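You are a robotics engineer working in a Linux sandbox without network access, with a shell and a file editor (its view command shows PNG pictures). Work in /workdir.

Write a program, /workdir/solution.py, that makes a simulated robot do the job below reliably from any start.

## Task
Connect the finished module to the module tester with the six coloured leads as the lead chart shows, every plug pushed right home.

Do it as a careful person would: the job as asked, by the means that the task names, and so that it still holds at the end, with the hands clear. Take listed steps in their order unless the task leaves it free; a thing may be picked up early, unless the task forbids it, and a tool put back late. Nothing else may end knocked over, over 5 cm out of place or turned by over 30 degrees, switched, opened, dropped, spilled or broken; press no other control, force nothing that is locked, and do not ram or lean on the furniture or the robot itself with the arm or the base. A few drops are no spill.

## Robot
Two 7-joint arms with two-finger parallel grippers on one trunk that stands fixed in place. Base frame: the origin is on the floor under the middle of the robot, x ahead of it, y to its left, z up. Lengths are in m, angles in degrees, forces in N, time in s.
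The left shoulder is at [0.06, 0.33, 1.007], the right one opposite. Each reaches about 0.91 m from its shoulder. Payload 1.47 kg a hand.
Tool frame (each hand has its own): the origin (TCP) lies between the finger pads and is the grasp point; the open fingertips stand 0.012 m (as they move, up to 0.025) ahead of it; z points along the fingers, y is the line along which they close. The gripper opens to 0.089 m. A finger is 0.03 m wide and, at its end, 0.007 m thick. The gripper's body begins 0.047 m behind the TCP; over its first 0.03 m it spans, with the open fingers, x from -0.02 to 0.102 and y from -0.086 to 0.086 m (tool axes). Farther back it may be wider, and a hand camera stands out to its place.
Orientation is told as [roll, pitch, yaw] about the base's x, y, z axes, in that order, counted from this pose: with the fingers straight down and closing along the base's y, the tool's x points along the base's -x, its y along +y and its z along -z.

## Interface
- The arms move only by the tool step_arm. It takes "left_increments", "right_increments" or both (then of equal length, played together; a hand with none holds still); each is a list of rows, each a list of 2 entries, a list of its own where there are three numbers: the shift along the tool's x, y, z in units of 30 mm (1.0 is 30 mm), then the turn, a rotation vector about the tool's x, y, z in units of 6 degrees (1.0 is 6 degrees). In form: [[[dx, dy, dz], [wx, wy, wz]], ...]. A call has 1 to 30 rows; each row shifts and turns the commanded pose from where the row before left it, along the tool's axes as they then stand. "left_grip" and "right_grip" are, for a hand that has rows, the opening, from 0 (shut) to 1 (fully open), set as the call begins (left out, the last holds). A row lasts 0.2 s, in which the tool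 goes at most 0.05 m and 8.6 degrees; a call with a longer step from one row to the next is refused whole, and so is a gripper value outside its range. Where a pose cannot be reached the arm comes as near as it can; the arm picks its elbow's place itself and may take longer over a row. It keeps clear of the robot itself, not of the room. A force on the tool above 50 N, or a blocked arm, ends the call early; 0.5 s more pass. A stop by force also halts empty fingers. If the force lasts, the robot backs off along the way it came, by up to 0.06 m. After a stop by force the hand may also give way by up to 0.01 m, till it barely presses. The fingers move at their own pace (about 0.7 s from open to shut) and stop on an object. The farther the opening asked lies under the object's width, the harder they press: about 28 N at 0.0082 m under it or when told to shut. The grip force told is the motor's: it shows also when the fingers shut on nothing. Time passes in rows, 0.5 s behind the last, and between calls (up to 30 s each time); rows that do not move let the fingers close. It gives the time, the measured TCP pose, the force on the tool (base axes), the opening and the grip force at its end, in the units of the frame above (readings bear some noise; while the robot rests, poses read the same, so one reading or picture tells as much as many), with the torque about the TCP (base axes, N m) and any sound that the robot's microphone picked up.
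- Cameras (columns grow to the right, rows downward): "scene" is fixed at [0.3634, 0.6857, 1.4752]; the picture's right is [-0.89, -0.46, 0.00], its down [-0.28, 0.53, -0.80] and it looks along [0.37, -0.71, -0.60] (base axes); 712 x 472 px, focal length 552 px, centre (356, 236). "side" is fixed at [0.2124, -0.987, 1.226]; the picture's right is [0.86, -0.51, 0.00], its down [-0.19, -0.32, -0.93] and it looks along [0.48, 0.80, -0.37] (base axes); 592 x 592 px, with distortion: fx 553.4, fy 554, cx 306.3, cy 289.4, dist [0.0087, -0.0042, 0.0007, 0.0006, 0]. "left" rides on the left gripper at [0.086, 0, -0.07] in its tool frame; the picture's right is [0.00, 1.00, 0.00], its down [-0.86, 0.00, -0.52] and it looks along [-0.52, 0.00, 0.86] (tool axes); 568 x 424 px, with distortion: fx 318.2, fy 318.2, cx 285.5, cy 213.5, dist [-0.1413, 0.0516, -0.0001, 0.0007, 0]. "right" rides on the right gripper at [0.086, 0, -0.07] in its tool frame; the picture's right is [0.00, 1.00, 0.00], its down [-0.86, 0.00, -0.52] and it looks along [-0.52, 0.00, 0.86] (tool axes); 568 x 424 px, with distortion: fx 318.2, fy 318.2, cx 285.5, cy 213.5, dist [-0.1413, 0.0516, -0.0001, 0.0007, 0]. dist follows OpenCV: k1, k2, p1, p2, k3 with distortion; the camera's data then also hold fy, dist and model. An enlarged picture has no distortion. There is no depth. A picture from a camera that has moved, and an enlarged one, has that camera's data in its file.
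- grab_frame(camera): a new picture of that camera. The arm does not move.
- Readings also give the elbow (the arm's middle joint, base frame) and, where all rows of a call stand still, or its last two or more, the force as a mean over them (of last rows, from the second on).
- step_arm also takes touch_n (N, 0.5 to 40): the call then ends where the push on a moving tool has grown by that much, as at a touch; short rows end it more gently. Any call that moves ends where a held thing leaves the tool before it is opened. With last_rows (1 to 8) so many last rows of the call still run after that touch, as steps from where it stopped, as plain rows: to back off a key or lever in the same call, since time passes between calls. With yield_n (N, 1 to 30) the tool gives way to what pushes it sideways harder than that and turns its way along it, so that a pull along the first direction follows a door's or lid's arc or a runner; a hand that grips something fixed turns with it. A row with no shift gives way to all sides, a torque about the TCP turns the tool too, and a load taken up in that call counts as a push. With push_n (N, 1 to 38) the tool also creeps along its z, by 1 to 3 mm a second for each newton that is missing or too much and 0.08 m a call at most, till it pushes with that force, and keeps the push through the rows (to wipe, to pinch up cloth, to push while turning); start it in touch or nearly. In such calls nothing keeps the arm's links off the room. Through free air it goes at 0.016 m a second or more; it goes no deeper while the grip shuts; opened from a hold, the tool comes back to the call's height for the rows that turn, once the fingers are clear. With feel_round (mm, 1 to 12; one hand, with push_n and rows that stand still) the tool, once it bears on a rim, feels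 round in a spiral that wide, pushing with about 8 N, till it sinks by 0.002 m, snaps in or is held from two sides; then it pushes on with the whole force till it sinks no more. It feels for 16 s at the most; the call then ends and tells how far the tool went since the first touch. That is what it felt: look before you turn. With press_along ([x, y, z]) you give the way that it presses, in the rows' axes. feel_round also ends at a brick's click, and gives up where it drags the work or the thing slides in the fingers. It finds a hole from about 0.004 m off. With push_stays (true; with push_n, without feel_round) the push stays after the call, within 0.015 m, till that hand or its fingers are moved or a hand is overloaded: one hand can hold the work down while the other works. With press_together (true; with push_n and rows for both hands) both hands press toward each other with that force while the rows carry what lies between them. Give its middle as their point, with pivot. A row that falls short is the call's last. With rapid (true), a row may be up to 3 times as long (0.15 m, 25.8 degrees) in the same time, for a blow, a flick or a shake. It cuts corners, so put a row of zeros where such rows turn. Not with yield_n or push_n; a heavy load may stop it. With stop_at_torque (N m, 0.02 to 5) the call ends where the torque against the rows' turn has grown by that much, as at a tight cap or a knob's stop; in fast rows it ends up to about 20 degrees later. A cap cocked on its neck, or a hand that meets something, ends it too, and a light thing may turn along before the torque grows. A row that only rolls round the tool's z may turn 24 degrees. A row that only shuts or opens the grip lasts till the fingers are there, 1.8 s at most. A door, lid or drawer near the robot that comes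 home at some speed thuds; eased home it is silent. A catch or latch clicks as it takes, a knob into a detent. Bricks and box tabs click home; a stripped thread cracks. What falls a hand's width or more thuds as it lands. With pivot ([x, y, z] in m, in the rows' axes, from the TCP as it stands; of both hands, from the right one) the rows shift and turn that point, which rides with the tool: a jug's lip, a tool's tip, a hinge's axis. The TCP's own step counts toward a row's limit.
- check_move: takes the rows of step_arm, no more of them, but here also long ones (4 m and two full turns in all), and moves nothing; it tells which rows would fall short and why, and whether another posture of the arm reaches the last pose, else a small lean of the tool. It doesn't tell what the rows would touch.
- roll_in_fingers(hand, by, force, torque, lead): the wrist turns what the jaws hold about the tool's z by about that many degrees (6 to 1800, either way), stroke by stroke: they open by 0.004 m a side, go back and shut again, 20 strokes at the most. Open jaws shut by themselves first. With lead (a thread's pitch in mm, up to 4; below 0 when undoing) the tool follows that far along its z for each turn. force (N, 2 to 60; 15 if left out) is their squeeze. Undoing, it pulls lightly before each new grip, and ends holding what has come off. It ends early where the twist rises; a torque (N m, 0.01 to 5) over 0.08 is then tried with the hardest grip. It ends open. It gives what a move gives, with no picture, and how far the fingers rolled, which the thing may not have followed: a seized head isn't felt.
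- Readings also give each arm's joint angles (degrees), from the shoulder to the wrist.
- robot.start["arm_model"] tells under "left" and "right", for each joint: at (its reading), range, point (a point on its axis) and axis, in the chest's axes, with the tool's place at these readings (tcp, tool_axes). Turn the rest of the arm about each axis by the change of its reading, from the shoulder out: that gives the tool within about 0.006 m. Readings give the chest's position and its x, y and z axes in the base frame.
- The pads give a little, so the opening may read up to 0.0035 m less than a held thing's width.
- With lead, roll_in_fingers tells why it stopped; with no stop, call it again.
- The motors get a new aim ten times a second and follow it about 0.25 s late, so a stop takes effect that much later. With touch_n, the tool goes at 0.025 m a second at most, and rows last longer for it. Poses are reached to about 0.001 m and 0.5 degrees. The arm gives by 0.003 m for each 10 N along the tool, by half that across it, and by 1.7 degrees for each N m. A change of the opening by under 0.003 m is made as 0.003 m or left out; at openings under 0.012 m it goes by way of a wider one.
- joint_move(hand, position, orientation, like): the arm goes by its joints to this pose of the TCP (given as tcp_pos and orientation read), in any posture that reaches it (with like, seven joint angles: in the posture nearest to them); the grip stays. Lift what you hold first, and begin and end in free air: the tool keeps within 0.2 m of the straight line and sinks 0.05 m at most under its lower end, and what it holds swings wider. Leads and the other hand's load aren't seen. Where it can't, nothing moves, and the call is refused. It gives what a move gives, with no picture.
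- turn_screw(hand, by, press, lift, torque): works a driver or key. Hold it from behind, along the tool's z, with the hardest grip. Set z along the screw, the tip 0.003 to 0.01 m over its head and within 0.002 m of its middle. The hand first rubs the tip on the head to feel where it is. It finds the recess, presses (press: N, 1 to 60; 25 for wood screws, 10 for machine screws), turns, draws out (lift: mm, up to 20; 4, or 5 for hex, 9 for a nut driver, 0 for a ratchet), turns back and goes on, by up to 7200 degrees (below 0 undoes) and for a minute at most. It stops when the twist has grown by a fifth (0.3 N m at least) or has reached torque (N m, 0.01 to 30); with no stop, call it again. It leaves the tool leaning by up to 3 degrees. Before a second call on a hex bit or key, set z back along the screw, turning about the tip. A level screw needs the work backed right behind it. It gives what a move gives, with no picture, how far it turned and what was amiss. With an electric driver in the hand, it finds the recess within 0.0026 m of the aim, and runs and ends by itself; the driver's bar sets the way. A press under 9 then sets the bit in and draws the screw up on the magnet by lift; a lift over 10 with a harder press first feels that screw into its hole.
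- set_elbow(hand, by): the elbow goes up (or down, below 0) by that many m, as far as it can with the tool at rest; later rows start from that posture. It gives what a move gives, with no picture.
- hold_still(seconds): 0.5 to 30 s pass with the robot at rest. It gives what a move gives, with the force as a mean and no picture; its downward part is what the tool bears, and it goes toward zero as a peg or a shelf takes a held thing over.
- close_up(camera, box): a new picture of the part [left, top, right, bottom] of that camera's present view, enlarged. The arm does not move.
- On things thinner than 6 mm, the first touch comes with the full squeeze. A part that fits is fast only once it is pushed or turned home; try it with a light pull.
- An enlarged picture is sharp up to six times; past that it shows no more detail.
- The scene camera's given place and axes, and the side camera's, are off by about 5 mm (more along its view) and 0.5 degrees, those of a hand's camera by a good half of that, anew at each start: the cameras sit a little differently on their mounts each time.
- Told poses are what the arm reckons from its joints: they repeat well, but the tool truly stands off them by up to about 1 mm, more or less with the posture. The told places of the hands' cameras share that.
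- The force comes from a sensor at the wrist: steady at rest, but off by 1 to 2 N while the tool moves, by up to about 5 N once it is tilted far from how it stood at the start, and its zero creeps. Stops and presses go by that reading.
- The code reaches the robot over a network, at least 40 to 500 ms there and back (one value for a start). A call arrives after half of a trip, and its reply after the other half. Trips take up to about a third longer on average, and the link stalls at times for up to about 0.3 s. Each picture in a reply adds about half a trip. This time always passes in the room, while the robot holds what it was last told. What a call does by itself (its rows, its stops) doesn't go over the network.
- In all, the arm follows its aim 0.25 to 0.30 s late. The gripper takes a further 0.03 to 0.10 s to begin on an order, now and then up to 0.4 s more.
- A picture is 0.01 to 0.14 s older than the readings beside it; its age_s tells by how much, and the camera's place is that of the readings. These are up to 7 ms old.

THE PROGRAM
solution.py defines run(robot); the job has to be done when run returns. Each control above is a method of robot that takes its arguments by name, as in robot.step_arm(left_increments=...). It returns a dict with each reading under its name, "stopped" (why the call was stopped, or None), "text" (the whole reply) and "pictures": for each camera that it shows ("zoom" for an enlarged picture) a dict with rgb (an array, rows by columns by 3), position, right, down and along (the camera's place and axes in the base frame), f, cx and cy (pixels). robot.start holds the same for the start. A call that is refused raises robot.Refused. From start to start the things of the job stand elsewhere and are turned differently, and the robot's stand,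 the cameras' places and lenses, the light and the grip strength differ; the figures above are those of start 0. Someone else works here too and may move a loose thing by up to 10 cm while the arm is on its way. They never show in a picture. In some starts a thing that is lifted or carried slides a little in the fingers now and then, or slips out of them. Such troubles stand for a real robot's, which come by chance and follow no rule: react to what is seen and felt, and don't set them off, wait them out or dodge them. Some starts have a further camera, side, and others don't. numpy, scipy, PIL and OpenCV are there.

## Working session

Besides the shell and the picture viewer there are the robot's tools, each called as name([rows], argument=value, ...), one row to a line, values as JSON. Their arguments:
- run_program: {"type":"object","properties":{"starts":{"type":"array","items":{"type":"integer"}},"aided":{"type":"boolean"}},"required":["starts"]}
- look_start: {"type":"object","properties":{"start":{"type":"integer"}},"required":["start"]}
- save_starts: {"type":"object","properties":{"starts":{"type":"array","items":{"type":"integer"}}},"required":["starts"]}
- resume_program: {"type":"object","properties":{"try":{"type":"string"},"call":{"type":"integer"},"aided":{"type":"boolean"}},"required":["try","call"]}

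Start 0 reads:
clock: 0.0
left_tcp_pos: [0.3845, 0.0751, 1.084]
left_orientation: [0.0, 0.0, 0.0]
left_ft_force: [0.0, 0.0, 0.0]
left_ft_torque: [0.0, 0.0, 0.0]
left_width: 0.0889
left_grasp_force: 0.0
left_joint angles: [46.7, -12.9, -7.5, 111.2, -1.7, 81.7, -140.4]
left_elbow: [0.055, 0.345, 1.304]
right_tcp_pos: [0.4051, -0.3476, 1.0762]
right_orientation: [0.0, 0.0, 0.0]
right_ft_force: [0.0, 0.0, 0.0]
right_ft_torque: [0.0, 0.0, 0.0]
right_width: 0.0889
right_grasp_force: 0.0
right_joint angles: [-65.6, -40.7, 43.3, 122.1, 26.5, 90.0, 149.8]
right_elbow: [0.0259, -0.1672, 1.2539]
chest position: [0.0001, -0.0001, 1.007]
chest axes: [[1.0, -0.0004, 0.0], [0.0004, 1.0, 0.0], [0.0, 0.0, 1.0]]
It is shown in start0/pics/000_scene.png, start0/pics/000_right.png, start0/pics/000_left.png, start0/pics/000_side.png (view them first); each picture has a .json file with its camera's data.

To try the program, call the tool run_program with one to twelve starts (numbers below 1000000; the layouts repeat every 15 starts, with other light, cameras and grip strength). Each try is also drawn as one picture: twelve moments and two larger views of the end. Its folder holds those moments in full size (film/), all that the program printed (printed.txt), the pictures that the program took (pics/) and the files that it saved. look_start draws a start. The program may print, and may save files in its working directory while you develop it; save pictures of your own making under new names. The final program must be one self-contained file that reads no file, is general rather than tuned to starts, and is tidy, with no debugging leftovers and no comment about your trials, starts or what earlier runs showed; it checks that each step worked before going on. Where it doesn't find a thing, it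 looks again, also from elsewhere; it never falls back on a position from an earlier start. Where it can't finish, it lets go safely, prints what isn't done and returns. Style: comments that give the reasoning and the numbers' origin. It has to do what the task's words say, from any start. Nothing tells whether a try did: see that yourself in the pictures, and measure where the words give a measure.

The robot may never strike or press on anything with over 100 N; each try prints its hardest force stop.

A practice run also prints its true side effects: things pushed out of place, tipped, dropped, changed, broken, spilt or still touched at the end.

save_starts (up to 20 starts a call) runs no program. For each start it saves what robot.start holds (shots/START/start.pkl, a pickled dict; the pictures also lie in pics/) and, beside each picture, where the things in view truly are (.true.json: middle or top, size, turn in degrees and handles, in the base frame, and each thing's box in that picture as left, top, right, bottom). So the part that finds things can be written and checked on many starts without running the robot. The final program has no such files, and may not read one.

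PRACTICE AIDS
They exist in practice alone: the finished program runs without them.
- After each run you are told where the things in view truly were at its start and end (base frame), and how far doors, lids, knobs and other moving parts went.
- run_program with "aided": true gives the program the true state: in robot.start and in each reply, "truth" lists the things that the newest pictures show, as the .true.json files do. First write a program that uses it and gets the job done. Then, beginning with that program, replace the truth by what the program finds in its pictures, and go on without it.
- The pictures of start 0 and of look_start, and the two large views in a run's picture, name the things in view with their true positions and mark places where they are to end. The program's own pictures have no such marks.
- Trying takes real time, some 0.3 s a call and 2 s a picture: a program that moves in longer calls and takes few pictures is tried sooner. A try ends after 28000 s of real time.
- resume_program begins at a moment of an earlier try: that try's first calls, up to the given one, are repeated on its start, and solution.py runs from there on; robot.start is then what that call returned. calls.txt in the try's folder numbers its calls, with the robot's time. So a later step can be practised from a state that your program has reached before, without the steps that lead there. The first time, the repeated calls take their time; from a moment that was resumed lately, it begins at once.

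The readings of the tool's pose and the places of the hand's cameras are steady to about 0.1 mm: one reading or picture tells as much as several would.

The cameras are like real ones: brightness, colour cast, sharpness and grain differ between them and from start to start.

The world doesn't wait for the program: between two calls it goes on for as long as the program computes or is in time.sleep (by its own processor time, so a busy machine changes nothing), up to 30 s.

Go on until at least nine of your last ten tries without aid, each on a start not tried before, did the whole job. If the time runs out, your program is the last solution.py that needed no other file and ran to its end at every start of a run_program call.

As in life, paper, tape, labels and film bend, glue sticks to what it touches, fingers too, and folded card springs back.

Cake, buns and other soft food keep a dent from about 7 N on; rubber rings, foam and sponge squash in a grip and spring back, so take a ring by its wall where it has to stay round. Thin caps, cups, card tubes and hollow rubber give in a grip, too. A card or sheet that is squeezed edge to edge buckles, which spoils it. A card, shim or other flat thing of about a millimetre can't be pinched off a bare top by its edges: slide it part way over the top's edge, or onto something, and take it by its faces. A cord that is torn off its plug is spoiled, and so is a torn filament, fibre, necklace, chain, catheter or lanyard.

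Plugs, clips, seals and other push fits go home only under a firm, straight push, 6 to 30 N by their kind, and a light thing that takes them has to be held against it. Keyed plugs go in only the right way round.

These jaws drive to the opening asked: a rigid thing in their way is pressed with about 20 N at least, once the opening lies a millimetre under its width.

```bash
cd /workdir; ls -laR . | head -50; cat start0/pics/*.json
```

```text
.:
total 16
drwxr-xr-x  4 agent agent 4096 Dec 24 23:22 .
drwxr-xr-x 22 root  root  4096 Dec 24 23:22 ..
drwxr-xr-x  2 agent agent 4096 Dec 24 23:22 pics
drwxr-xr-x  3 agent agent 4096 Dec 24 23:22 start0

./pics:
total 8
drwxr-xr-x 2 agent agent 4096 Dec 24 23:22 .
drwxr-xr-x 4 agent agent 4096 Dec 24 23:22 ..

./start0:
total 12
drwxr-xr-x 3 agent agent 4096 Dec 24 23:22 .
drwxr-xr-x 4 agent agent 4096 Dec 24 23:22 ..
drwxr-xr-x 2 agent agent 4096 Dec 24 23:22 pics

./start0/pics:
total 1804
drwxr-xr-x 2 agent agent   4096 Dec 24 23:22 .
drwxr-xr-x 3 agent agent   4096 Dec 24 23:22 ..
-rw-r--r-- 1 agent agent    275 Jan  1  1970 000_left.json
-rw-r--r-- 1 agent agent 367723 Jan  1  1970 000_left.png
-rw-r--r-- 1 agent agent    277 Jan  1  1970 000_right.json
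-rw-r--r-- 1 agent agent 333376 Jan  1  1970 000_right.png
-rw-r--r-- 1 agent agent    198 Jan  1  1970 000_scene.json
-rw-r--r-- 1 agent agent 581743 Jan  1  1970 000_scene.png
-rw-r--r-- 1 agent agent    273 Jan  1  1970 000_side.json
-rw-r--r-- 1 agent agent 531362 Jan  1  1970 000_side.png
{"position": [0.2979, 0.0754, 1.1539], "right": [0.0002, 1.0, -0.0005], "down": [0.8557, 0.0001, 0.5175], "along": [0.5175, -0.0005, -0.8557], "f": 318.2, "cx": 285.5, "cy": 213.5, "fy": 318.2, "dist": [-0.1413, 0.0516, -0.0001, 0.0007, 0], "model": "radial", "age_s": 0.036}{"position": [0.3184, -0.3483, 1.1462], "right": [-0.0007, 1.0, -0.0014], "down": [0.8559, 0.0014, 0.5171], "along": [0.5171, -0.0009, -0.8559], "f": 318.2, "cx": 285.5, "cy": 213.5, "fy": 318.2, "dist": [-0.1413, 0.0516, -0.0001, 0.0007, 0], "model": "radial", "age_s": 0.032}{"position": [0.3634, 0.6857, 1.4752], "right": [-0.8856, -0.4644, 0.0], "down": [-0.279, 0.5322, -0.7993], "along": [0.3712, -0.7079, -0.6009], "f": 552.0, "cx": 356.0, "cy": 236.0, "age_s": 0.092}{"position": [0.2124, -0.987, 1.226], "right": [0.8584, -0.5129, 0.0], "down": [-0.191, -0.3196, -0.9281], "along": [0.476, 0.7967, -0.3723], "f": 553.4, "cx": 306.3, "cy": 289.4, "fy": 554.0, "dist": [0.0087, -0.0042, 0.0007, 0.0006, 0], "model": "radial", "age_s": 0.081}
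```

View /workdir/start0/pics/000_scene.png

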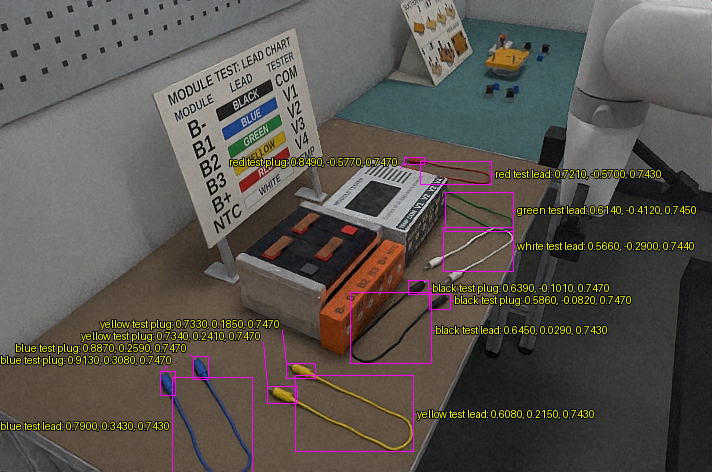

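View /workdir/start0/pics/000_right.png

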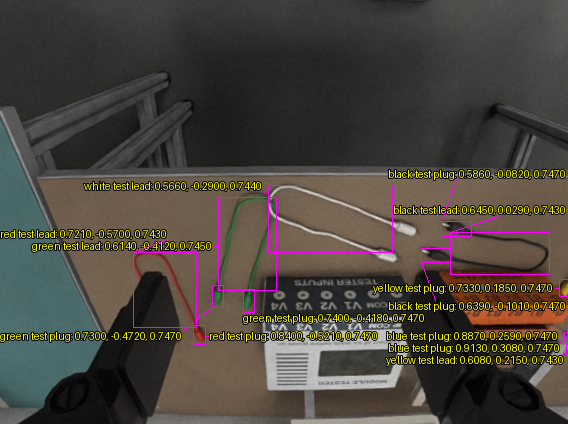

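View /workdir/start0/pics/000_left.png

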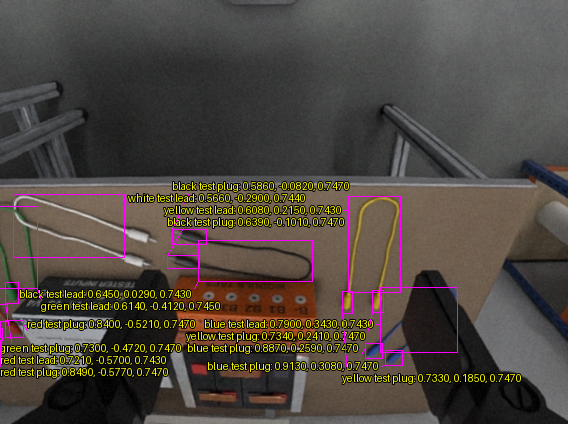

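View /workdir/start0/pics/000_side.png

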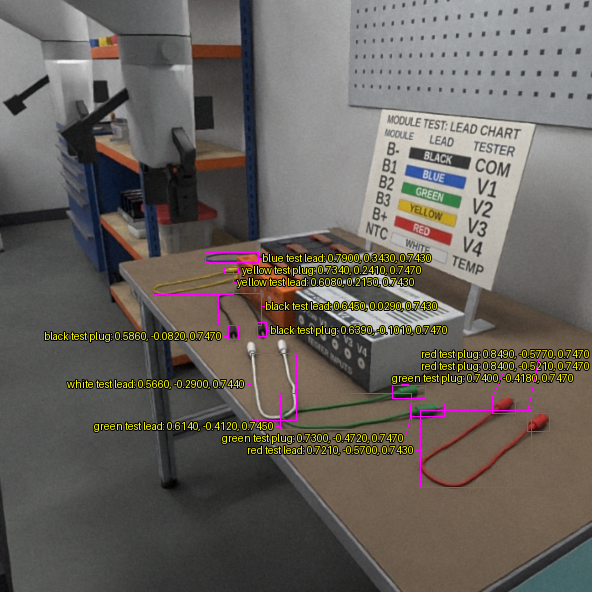

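save_starts(starts=[0,1,2,3,4,5,6,7,8,9,10,11,12,13,14])

```text
shots/0: start.pkl, pics/000_scene.true.json, pics/000_right.true.json, pics/000_left.true.json, pics/000_side.true.json
shots/1: start.pkl, pics/000_scene.true.json, pics/000_right.true.json, pics/000_left.true.json, pics/000_side.true.json
shots/2: start.pkl, pics/000_scene.true.json, pics/000_right.true.json, pics/000_left.true.json, pics/000_side.true.json
shots/3: start.pkl, pics/000_scene.true.json, pics/000_right.true.json, pics/000_left.true.json, pics/000_side.true.json
shots/4: start.pkl, pics/000_scene.true.json, pics/000_right.true.json, pics/000_left.true.json, pics/000_side.true.json
shots/5: start.pkl, pics/000_scene.true.json, pics/000_right.true.json, pics/000_left.true.json, pics/000_side.true.json
shots/6: start.pkl, pics/000_scene.true.json, pics/000_right.true.json, pics/000_left.true.json, pics/000_side.true.json
shots/7: start.pkl, pics/000_scene.true.json, pics/000_right.true.json, pics/000_left.true.json, pics/000_side.true.json
shots/8: start.pkl, pics/000_scene.true.json, pics/000_right.true.json, pics/000_left.true.json, pics/000_side.true.json
shots/9: start.pkl, pics/000_scene.true.json, pics/000_right.true.json, pics/000_left.true.json, pics/000_side.true.json
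shots/10: start.pkl, pics/000_scene.true.json, pics/000_right.true.json, pics/000_left.true.json, pics/000_side.true.json
shots/11: start.pkl, pics/000_scene.true.json, pics/000_right.true.json, pics/000_left.true.json, pics/000_side.true.json
shots/12: start.pkl, pics/000_scene.true.json, pics/000_right.true.json, pics/000_left.true.json, pics/000_side.true.json
shots/13: start.pkl, pics/000_scene.true.json, pics/000_right.true.json, pics/000_left.true.json, pics/000_side.true.json
shots/14: start.pkl, pics/000_scene.true.json, pics/000_right.true.json, pics/000_left.true.json, pics/000_side.true.json
```

```bash
cd /workdir; nproc; free -g; python3 -c "import cv2, scipy, numpy, PIL; print(cv2.__version__, scipy.__version__, numpy.__version__, PIL.__version__)"; python3 --version; fc-list | head -20; pip list 2>/dev/null
```

```text
2
               total        used        free      shared  buff/cache   available
Mem:               3           0           3           0           0           3
Swap:              0           0           0
4.12.0 1.16.1 2.3.5 12.3.0
Python 3.13.15bash: fc-list: command not found
```

```bash
cd /workdir; ls shots/0 shots/0/pics; python3 -c "
import pickle, json
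s=pickle.load(open('shots/0/start.pkl','rb'))
for k,v in s.items():
    if k=='pictures': 
        for c,p in v.items(): print(c,{a:(b if a!='rgb' else b.shape) for a,b in p.items()})
    else: print(k, repr(v)[:3000])
"; for c in scene right left side; do echo $c; cat shots/0/pics/000_$c.true.json; echo; done
```

```text
shots/0:
pics
start.pkl

shots/0/pics:
000_left.json
000_left.png
000_left.true.json
000_right.json
000_right.png
000_right.true.json
000_scene.json
000_scene.png
000_scene.true.json
000_side.json
000_side.png
000_side.true.json
stopped None
text 'clock: 0.0\nleft_tcp_pos: [0.3845, 0.0751, 1.084]\nleft_orientation: [0.0, 0.0, 0.0]\nleft_ft_force: [0.0, 0.0, 0.0]\nleft_ft_torque: [0.0, 0.0, 0.0]\nleft_width: 0.0889\nleft_grasp_force: 0.0\nleft_joint angles: [46.7, -12.9, -7.5, 111.2, -1.7, 81.7, -140.4]\nleft_elbow: [0.055, 0.345, 1.304]\nright_tcp_pos: [0.4051, -0.3476, 1.0762]\nright_orientation: [0.0, 0.0, 0.0]\nright_ft_force: [0.0, 0.0, 0.0]\nright_ft_torque: [0.0, 0.0, 0.0]\nright_width: 0.0889\nright_grasp_force: 0.0\nright_joint angles: [-65.6, -40.7, 43.3, 122.1, 26.5, 90.0, 149.8]\nright_elbow: [0.0259, -0.1672, 1.2539]\nchest position: [0.0001, -0.0001, 1.007]\nchest axes: [[1.0, -0.0004, 0.0], [0.0004, 1.0, 0.0], [0.0, 0.0, 1.0]]'
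clock 0.0
left_tcp_pos [0.3845, 0.0751, 1.084]
left_orientation [0.0, 0.0, 0.0]
left_ft_force [0.0, 0.0, 0.0]
left_ft_torque [0.0, 0.0, 0.0]
left_width 0.0889
left_grasp_force 0.0
left_joint angles [46.7, -12.9, -7.5, 111.2, -1.7, 81.7, -140.4]
left_elbow [0.055, 0.345, 1.304]
right_tcp_pos [0.4051, -0.3476, 1.0762]
right_orientation [0.0, 0.0, 0.0]
right_ft_force [0.0, 0.0, 0.0]
right_ft_torque [0.0, 0.0, 0.0]
right_width 0.0889
right_grasp_force 0.0
right_joint angles [-65.6, -40.7, 43.3, 122.1, 26.5, 90.0, 149.8]
right_elbow [0.0259, -0.1672, 1.2539]
chest position [0.0001, -0.0001, 1.007]
chest axes [[1.0, -0.0004, 0.0], [0.0004, 1.0, 0.0], [0.0, 0.0, 1.0]]
scene {'position': array([0.3634, 0.6857, 1.4752]), 'right': array([-0.8856, -0.4644,  0.    ]), 'down': array([-0.279 ,  0.5322, -0.7993]), 'along': array([ 0.3712, -0.7079, -0.6009]), 'f': 552.0, 'cx': 356.0, 'cy': 236.0, 'age_s': 0.092, 'rgb': (472, 712, 3)}
right {'position': array([ 0.3184, -0.3483,  1.1462]), 'right': array([-7.0e-04,  1.0e+00, -1.4e-03]), 'down': array([0.8559, 0.0014, 0.5171]), 'along': array([ 0.5171, -0.0009, -0.8559]), 'f': 318.2, 'cx': 285.5, 'cy': 213.5, 'fy': 318.2, 'dist': array([-1.413e-01,  5.160e-02, -1.000e-04,  7.000e-04,  0.000e+00]), 'model': 'radial', 'age_s': 0.032, 'rgb': (424, 568, 3)}
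left {'position': array([0.2979, 0.0754, 1.1539]), 'right': array([ 2.e-04,  1.e+00, -5.e-04]), 'down': array([8.557e-01, 1.000e-04, 5.175e-01]), 'along': array([ 5.175e-01, -5.000e-04, -8.557e-01]), 'f': 318.2, 'cx': 285.5, 'cy': 213.5, 'fy': 318.2, 'dist': array([-1.413e-01,  5.160e-02, -1.000e-04,  7.000e-04,  0.000e+00]), 'model': 'radial', 'age_s': 0.036, 'rgb': (424, 568, 3)}
side {'position': array([ 0.2124, -0.987 ,  1.226 ]), 'right': array([ 0.8584, -0.5129,  0.    ]), 'down': array([-0.191 , -0.3196, -0.9281]), 'along': array([ 0.476 ,  0.7967, -0.3723]), 'f': 553.4, 'cx': 306.3, 'cy': 289.4, 'fy': 554.0, 'dist': array([ 0.0087, -0.0042,  0.0007,  0.0006,  0.    ]), 'model': 'radial', 'age_s': 0.081, 'rgb': (592, 592, 3)}
arm_model {'left': {'at': [46.72, -12.9, -7.49, 111.16, -1.71, 81.66, -140.35], 'range': [[-175.0, 175.0], [-116.0, 118.0], [-175.0, 175.0], [-3.0, 181.0], [-175.0, 175.0], [-95.0, 178.0], [-175.0, 175.0]], 'point': [[0.06, 0.33, 0.0], [0.06, 0.33, 0.0], [0.0151, 0.3776, 0.2856], [0.0549, 0.3454, 0.2972], [0.3259, 0.1237, 0.3241], [0.3259, 0.1237, 0.3241], [0.3844, 0.0753, 0.2271]], 'axis': [[0.0, 0.0, -1.0], [0.728, 0.6856, 0.0], [0.1531, -0.1625, -0.9748], [0.6346, 0.7723, -0.0291], [-0.7617, 0.6314, 0.1453], [0.6382, 0.7699, 0.0004], [0.0, -0.0004, 1.0]], 'slides': [False, False, False, False, False, False, False], 'tcp': [0.3845, 0.0753, 0.0773], 'tool_axes': [[-1.0, 0.0002, 0.0], [0.0002, 1.0, 0.0004], [0.0, 0.0004, -1.0]]}, 'right': {'at': [-65.62, -40.72, 43.27, 122.11, 26.54, 89.98, 149.85], 'range': [[-175.0, 175.0], [-116.0, 118.0], [-175.0, 175.0], [-3.0, 181.0], [-175.0, 175.0], [-95.0, 178.0], [-175.0, 175.0]], 'point': [[0.06, -0.33, 0.0], [0.06, -0.33, 0.0], [-0.0189, -0.1559, 0.2221], [0.0258, -0.1674, 0.247], [0.3395, -0.3094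, 0.3162], [0.3395, -0.3094, 0.3162], [0.4052, -0.3475, 0.2191]], 'axis': [[0.0, 0.0, 1.0], [0.9108, 0.4128, 0.0], [-0.2693, 0.5942, 0.7579], [0.4487, 0.7738, -0.4472], [0.865, -0.5018, -0.0005], [0.5018, 0.865, -0.0004], [-0.0003, -0.0003, -1.0]], 'slides': [False, False, False, False, False, False, False], 'tcp': [0.4052, -0.3476, 0.0693], 'tool_axes': [[-1.0, -0.0005, 0.0003], [-0.0005, 1.0, -0.0003], [-0.0003, -0.0003, -1.0]]}}
scene
{"time_s": 0.0, "things": [{"name": "black test lead", "centre": [0.645, 0.029, 0.743], "corners": [[0.648, -0.077, 0.747], [0.68, 0.104, 0.742], [0.641, 0.111, 0.742], [0.595, -0.058, 0.747]], "top_z": 0.747, "box": [350, 292, 431, 363]}, {"name": "black test plug", "centre": [0.639, -0.101, 0.747], "size": [0.015, 0.015, 0.056], "yaw": 160.0, "tilt": 90, "foot_top_z": [0.74, 0.755], "box": [408, 280, 428, 294]}, {"name": "black test plug", "centre": [0.586, -0.082, 0.747], "size": [0.015, 0.015, 0.056], "yaw": 160.0, "tilt": 90, "foot_top_z": [0.74, 0.755], "box": [429, 294, 450, 309]}, {"name": "blue test lead", "centre": [0.79, 0.343, 0.743], "corners": [[0.864, 0.271, 0.747], [0.891, 0.321, 0.747], [0.73, 0.396, 0.742], [0.708, 0.364, 0.742]], "top_z": 0.747, "box": [172, 377, 252, 472]}, {"name": "blue test plug", "centre": [0.913, 0.308, 0.747], "size": [0.015, 0.015, 0.056], "yaw": -119.0, "tilt": 90, "foot_top_z": [0.74, 0.755], "box": [160, 371, 175, 395]}, {"name": "blue test plug", "centre": [0.887, 0.259, 0.747], "size": [0.015, 0.015, 0.056], "yaw": -119.0, "tilt": 90, "foot_top_z": [0.74, 0.755], "box": [193, 356, 208, 379]}, {"name": "green test lead", "centre": [0.614, -0.412, 0.745], "corners": [[0.705, -0.465, 0.747], [0.715, -0.413, 0.747], [0.541, -0.37, 0.748], [0.535, -0.409, 0.752]], "top_z": 0.752, "box": [445, 192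, 513, 231]}, {"name": "green test plug", "centre": [0.74, -0.418, 0.747], "size": [0.015, 0.015, 0.056], "yaw": -102.0, "tilt": 90, "foot_top_z": [0.739, 0.756]}, {"name": "green test plug", "centre": [0.73, -0.472, 0.747], "size": [0.015, 0.015, 0.056], "yaw": -104.0, "tilt": 90, "foot_top_z": [0.739, 0.756]}, {"name": "yellow test lead", "centre": [0.608, 0.215, 0.743], "corners": [[0.531, 0.193, 0.742], [0.707, 0.186, 0.747], [0.708, 0.242, 0.747], [0.527, 0.238, 0.742]], "top_z": 0.747, "box": [295, 375, 413, 451]}, {"name": "yellow test plug", "centre": [0.734, 0.241, 0.747], "size": [0.015, 0.015, 0.056], "yaw": -91.0, "tilt": 90, "foot_top_z": [0.74, 0.755], "box": [267, 386, 297, 403]}, {"name": "yellow test plug", "centre": [0.733, 0.185, 0.747], "size": [0.015, 0.015, 0.056], "yaw": -91.0, "tilt": 90, "foot_top_z": [0.74, 0.755], "box": [286, 363, 315, 378]}, {"name": "red test lead", "centre": [0.721, -0.57, 0.743], "corners": [[0.65, -0.605, 0.742], [0.824, -0.581, 0.747], [0.814, -0.526, 0.747], [0.642, -0.56, 0.742]], "top_z": 0.747, "box": [420, 161, 491, 184]}, {"name": "red test plug", "centre": [0.84, -0.521, 0.747], "size": [0.015, 0.015, 0.056], "yaw": -80.0, "tilt": 90, "foot_top_z": [0.74, 0.755]}, {"name": "red test plug", "centre": [0.849, -0.577, 0.747], "size": [0.015, 0.015, 0.056], "yaw": -80.0, "tilt": 90, "foot_top_z": [0.74, 0.755], "box": [404, 157, 424, 164]}, {"name": "white test lead", "centre": [0.566, -0.29, 0.744], "corners": [[0.554, -0.371, 0.747], [0.63, -0.208, 0.747], [0.577, -0.187, 0.747], [0.518, -0.357, 0.742]], "top_z": 0.748, "box": [443, 227, 513, 271]}]}
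right
{"time_s": 0.0, "things": [{"name": "black test lead", "centre": [0.645, 0.029, 0.743], "corners": [[0.648, -0.077, 0.747], [0.68, 0.104, 0.742], [0.641, 0.111, 0.742], [0.595, -0.058, 0.747]], "top_z": 0.747, "box": [450, 232, 549, 274]}, {"name": "black test plug", "centre": [0.639, -0.101, 0.747], "size": [0.015, 0.015, 0.056], "yaw": 160.0, "tilt": 90, "foot_top_z": [0.74, 0.755], "box": [421, 248, 450, 262]}, {"name": "black test plug", "centre": [0.586, -0.082, 0.747], "size": [0.015, 0.015, 0.056], "yaw": 160.0, "tilt": 90, "foot_top_z": [0.74, 0.755], "box": [441, 221, 471, 236]}, {"name": "blue test lead", "centre": [0.79, 0.343, 0.743], "corners": [[0.864, 0.271, 0.747], [0.891, 0.321, 0.747], [0.73, 0.396, 0.742], [0.708, 0.364, 0.742]], "top_z": 0.747}, {"name": "blue test plug", "centre": [0.913, 0.308, 0.747], "size": [0.015, 0.015, 0.056], "yaw": -119.0, "tilt": 90, "foot_top_z": [0.74, 0.755], "box": [566, 343, 576, 355]}, {"name": "blue test plug", "centre": [0.887, 0.259, 0.747], "size": [0.015, 0.015, 0.056], "yaw": -119.0, "tilt": 90, "foot_top_z": [0.74, 0.755], "box": [564, 332, 575, 341]}, {"name": "green test lead", "centre": [0.614, -0.412, 0.745], "corners": [[0.705, -0.465, 0.747], [0.715, -0.413, 0.747], [0.541, -0.37, 0.748], [0.535, -0.409, 0.752]], "top_z": 0.752, "box": [218, 197, 276, 290]}, {"name": "green test plug", "centre": [0.74, -0.418, 0.747], "size": [0.015, 0.015, 0.056], "yaw": -102.0, "tilt": 90, "foot_top_z": [0.739, 0.756], "box": [243, 289, 254, 312]}, {"name": "green test plug", "centre": [0.73, -0.472, 0.747], "size": [0.015, 0.015, 0.056], "yaw": -104.0, "tilt": 90, "foot_top_z": [0.739, 0.756], "box": [212, 285, 223, 307]}, {"name": "yellow test lead", "centre": [0.608, 0.215, 0.743], "corners": [[0.531, 0.193, 0.742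], [0.707, 0.186, 0.747], [0.708, 0.242, 0.747], [0.527, 0.238, 0.742]], "top_z": 0.747, "box": [570, 264, 577, 281]}, {"name": "yellow test plug", "centre": [0.734, 0.241, 0.747], "size": [0.015, 0.015, 0.056], "yaw": -91.0, "tilt": 90, "foot_top_z": [0.74, 0.755]}, {"name": "yellow test plug", "centre": [0.733, 0.185, 0.747], "size": [0.015, 0.015, 0.056], "yaw": -91.0, "tilt": 90, "foot_top_z": [0.74, 0.755], "box": [559, 279, 573, 296]}, {"name": "red test lead", "centre": [0.721, -0.57, 0.743], "corners": [[0.65, -0.605, 0.742], [0.824, -0.581, 0.747], [0.814, -0.526, 0.747], [0.642, -0.56, 0.742]], "top_z": 0.747, "box": [133, 252, 196, 327]}, {"name": "red test plug", "centre": [0.84, -0.521, 0.747], "size": [0.015, 0.015, 0.056], "yaw": -80.0, "tilt": 90, "foot_top_z": [0.74, 0.755], "box": [193, 325, 205, 344]}, {"name": "red test plug", "centre": [0.849, -0.577, 0.747], "size": [0.015, 0.015, 0.056], "yaw": -80.0, "tilt": 90, "foot_top_z": [0.74, 0.755]}, {"name": "white test lead", "centre": [0.566, -0.29, 0.744], "corners": [[0.554, -0.371, 0.747], [0.63, -0.208, 0.747], [0.577, -0.187, 0.747], [0.518, -0.357, 0.742]], "top_z": 0.748, "box": [268, 185, 392, 252]}]}
left
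{"time_s": 0.0, "things": [{"name": "black test lead", "centre": [0.645, 0.029, 0.743], "corners": [[0.648, -0.077, 0.747], [0.68, 0.104, 0.742], [0.641, 0.111, 0.742], [0.595, -0.058, 0.747]], "top_z": 0.747, "box": [198, 240, 312, 281]}, {"name": "black test plug", "centre": [0.639, -0.101, 0.747], "size": [0.015, 0.015, 0.056], "yaw": 160.0, "tilt": 90, "foot_top_z": [0.74, 0.755], "box": [167, 255, 199, 268]}, {"name": "black test plug", "centre": [0.586, -0.082, 0.747], "size": [0.015, 0.015, 0.056], "yaw": 160.0, "tilt": 90, "foot_top_z": [0.74, 0.755], "box": [172, 229, 206, 244]}, {"name": "blue test lead", "centre": [0.79, 0.343, 0.743], "corners": [[0.864, 0.271, 0.747], [0.891, 0.321, 0.747], [0.73, 0.396, 0.742], [0.708, 0.364, 0.742]], "top_z": 0.747, "box": [380, 287, 457, 352]}, {"name": "blue test plug", "centre": [0.913, 0.308, 0.747], "size": [0.015, 0.015, 0.056], "yaw": -119.0, "tilt": 90, "foot_top_z": [0.74, 0.755], "box": [385, 350, 402, 365]}, {"name": "blue test plug", "centre": [0.887, 0.259, 0.747], "size": [0.015, 0.015, 0.056], "yaw": -119.0, "tilt": 90, "foot_top_z": [0.74, 0.755], "box": [365, 343, 382, 358]}, {"name": "green test lead", "centre": [0.614, -0.412, 0.745], "corners": [[0.705, -0.465, 0.747], [0.715, -0.413, 0.747], [0.541, -0.37, 0.748], [0.535, -0.409, 0.752]], "top_z": 0.752, "box": [-5, 206, 37, 288]}, {"name": "green test plug", "centre": [0.74, -0.418, 0.747], "size": [0.015, 0.015, 0.056], "yaw": -102.0, "tilt": 90, "foot_top_z": [0.739, 0.756]}, {"name": "green test plug", "centre": [0.73, -0.472, 0.747], "size": [0.015, 0.015, 0.056], "yaw": -104.0, "tilt": 90, "foot_top_z": [0.739, 0.756], "box": [5, 282, 18, 303]}, {"name": "yellow test lead", "centre": [0.608, 0.215, 0.743], "corners": [[0.531, 0.193, 0.742], [0.707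, 0.186, 0.747], [0.708, 0.242, 0.747], [0.527, 0.238, 0.742]], "top_z": 0.747, "box": [348, 196, 400, 292]}, {"name": "yellow test plug", "centre": [0.734, 0.241, 0.747], "size": [0.015, 0.015, 0.056], "yaw": -91.0, "tilt": 90, "foot_top_z": [0.74, 0.755], "box": [372, 290, 383, 312]}, {"name": "yellow test plug", "centre": [0.733, 0.185, 0.747], "size": [0.015, 0.015, 0.056], "yaw": -91.0, "tilt": 90, "foot_top_z": [0.74, 0.755], "box": [342, 291, 352, 313]}, {"name": "red test lead", "centre": [0.721, -0.57, 0.743], "corners": [[0.65, -0.605, 0.742], [0.824, -0.581, 0.747], [0.814, -0.526, 0.747], [0.642, -0.56, 0.742]], "top_z": 0.747, "box": [-4, 304, 7, 321]}, {"name": "red test plug", "centre": [0.84, -0.521, 0.747], "size": [0.015, 0.015, 0.056], "yaw": -80.0, "tilt": 90, "foot_top_z": [0.74, 0.755], "box": [5, 320, 23, 337]}, {"name": "red test plug", "centre": [0.849, -0.577, 0.747], "size": [0.015, 0.015, 0.056], "yaw": -80.0, "tilt": 90, "foot_top_z": [0.74, 0.755], "box": [-4, 328, 2, 340]}, {"name": "white test lead", "centre": [0.566, -0.29, 0.744], "corners": [[0.554, -0.371, 0.747], [0.63, -0.208, 0.747], [0.577, -0.187, 0.747], [0.518, -0.357, 0.742]], "top_z": 0.748, "box": [13, 194, 124, 257]}]}
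side
{"time_s": 0.0, "things": [{"name": "black test lead", "centre": [0.645, 0.029, 0.743], "corners": [[0.648, -0.077, 0.747], [0.68, 0.104, 0.742], [0.641, 0.111, 0.742], [0.595, -0.058, 0.747]], "top_z": 0.747, "box": [218, 293, 261, 325]}, {"name": "black test plug", "centre": [0.639, -0.101, 0.747], "size": [0.015, 0.015, 0.056], "yaw": 160.0, "tilt": 90, "foot_top_z": [0.74, 0.755], "box": [257, 322, 266, 336]}, {"name": "black test plug", "centre": [0.586, -0.082, 0.747], "size": [0.015, 0.015, 0.056], "yaw": 160.0, "tilt": 90, "foot_top_z": [0.74, 0.755], "box": [228, 325, 238, 339]}, {"name": "blue test lead", "centre": [0.79, 0.343, 0.743], "corners": [[0.864, 0.271, 0.747], [0.891, 0.321, 0.747], [0.73, 0.396, 0.742], [0.708, 0.364, 0.742]], "top_z": 0.747, "box": [205, 252, 258, 262]}, {"name": "blue test plug", "centre": [0.913, 0.308, 0.747], "size": [0.015, 0.015, 0.056], "yaw": -119.0, "tilt": 90, "foot_top_z": [0.74, 0.755]}, {"name": "blue test plug", "centre": [0.887, 0.259, 0.747], "size": [0.015, 0.015, 0.056], "yaw": -119.0, "tilt": 90, "foot_top_z": [0.74, 0.755]}, {"name": "green test lead", "centre": [0.614, -0.412, 0.745], "corners": [[0.705, -0.465, 0.747], [0.715, -0.413, 0.747], [0.541, -0.37, 0.748], [0.535, -0.409, 0.752]], "top_z": 0.752, "box": [280, 393, 411, 429]}, {"name": "green test plug", "centre": [0.74, -0.418, 0.747], "size": [0.015, 0.015, 0.056], "yaw": -102.0, "tilt": 90, "foot_top_z": [0.739, 0.756], "box": [392, 385, 425, 398]}, {"name": "green test plug", "centre": [0.73, -0.472, 0.747], "size": [0.015, 0.015, 0.056], "yaw": -104.0, "tilt": 90, "foot_top_z": [0.739, 0.756], "box": [410, 403, 444, 416]}, {"name": "yellow test lead", "centre": [0.608, 0.215, 0.743], "corners": [[0.531, 0.193, 0.742], [0.707, 0.186, 0.747], [0.708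, 0.242, 0.747], [0.527, 0.238, 0.742]], "top_z": 0.747, "box": [153, 271, 233, 294]}, {"name": "yellow test plug", "centre": [0.734, 0.241, 0.747], "size": [0.015, 0.015, 0.056], "yaw": -91.0, "tilt": 90, "foot_top_z": [0.74, 0.755], "box": [224, 267, 238, 273]}, {"name": "yellow test plug", "centre": [0.733, 0.185, 0.747], "size": [0.015, 0.015, 0.056], "yaw": -91.0, "tilt": 90, "foot_top_z": [0.74, 0.755]}, {"name": "red test lead", "centre": [0.721, -0.57, 0.743], "corners": [[0.65, -0.605, 0.742], [0.824, -0.581, 0.747], [0.814, -0.526, 0.747], [0.642, -0.56, 0.742]], "top_z": 0.747, "box": [420, 410, 531, 487]}, {"name": "red test plug", "centre": [0.84, -0.521, 0.747], "size": [0.015, 0.015, 0.056], "yaw": -80.0, "tilt": 90, "foot_top_z": [0.74, 0.755], "box": [492, 397, 515, 413]}, {"name": "red test plug", "centre": [0.849, -0.577, 0.747], "size": [0.015, 0.015, 0.056], "yaw": -80.0, "tilt": 90, "foot_top_z": [0.74, 0.755], "box": [527, 413, 549, 431]}, {"name": "white test lead", "centre": [0.566, -0.29, 0.744], "corners": [[0.554, -0.371, 0.747], [0.63, -0.208, 0.747], [0.577, -0.187, 0.747], [0.518, -0.357, 0.742]], "top_z": 0.748, "box": [251, 353, 296, 420]}]}
```

```bash
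cd /workdir; mkdir -p v; python3 -c "
from PIL import Image
for name,rng in (('a',range(0,6)),('b',range(6,12)),('c',range(12,15))):
    W=Image.new('RGB',(712*2,472*3))
    for i,s in enumerate(rng):
        im=Image.open(f'shots/{s}/pics/000_scene.png'); print(s, im.size)
        W.paste(im,((i%2)*712,(i//2)*472))
    W.save(f'v/scene_{name}.png')
"
```

```text
0 (712, 472)
1 (712, 472)
2 (712, 472)
3 (712, 472)
4 (712, 472)
5 (712, 472)
6 (712, 472)
7 (712, 472)
8 (712, 472)
9 (712, 472)
10 (712, 472)
11 (712, 472)
12 (712, 472)
13 (712, 472)
14 (712, 472)
```

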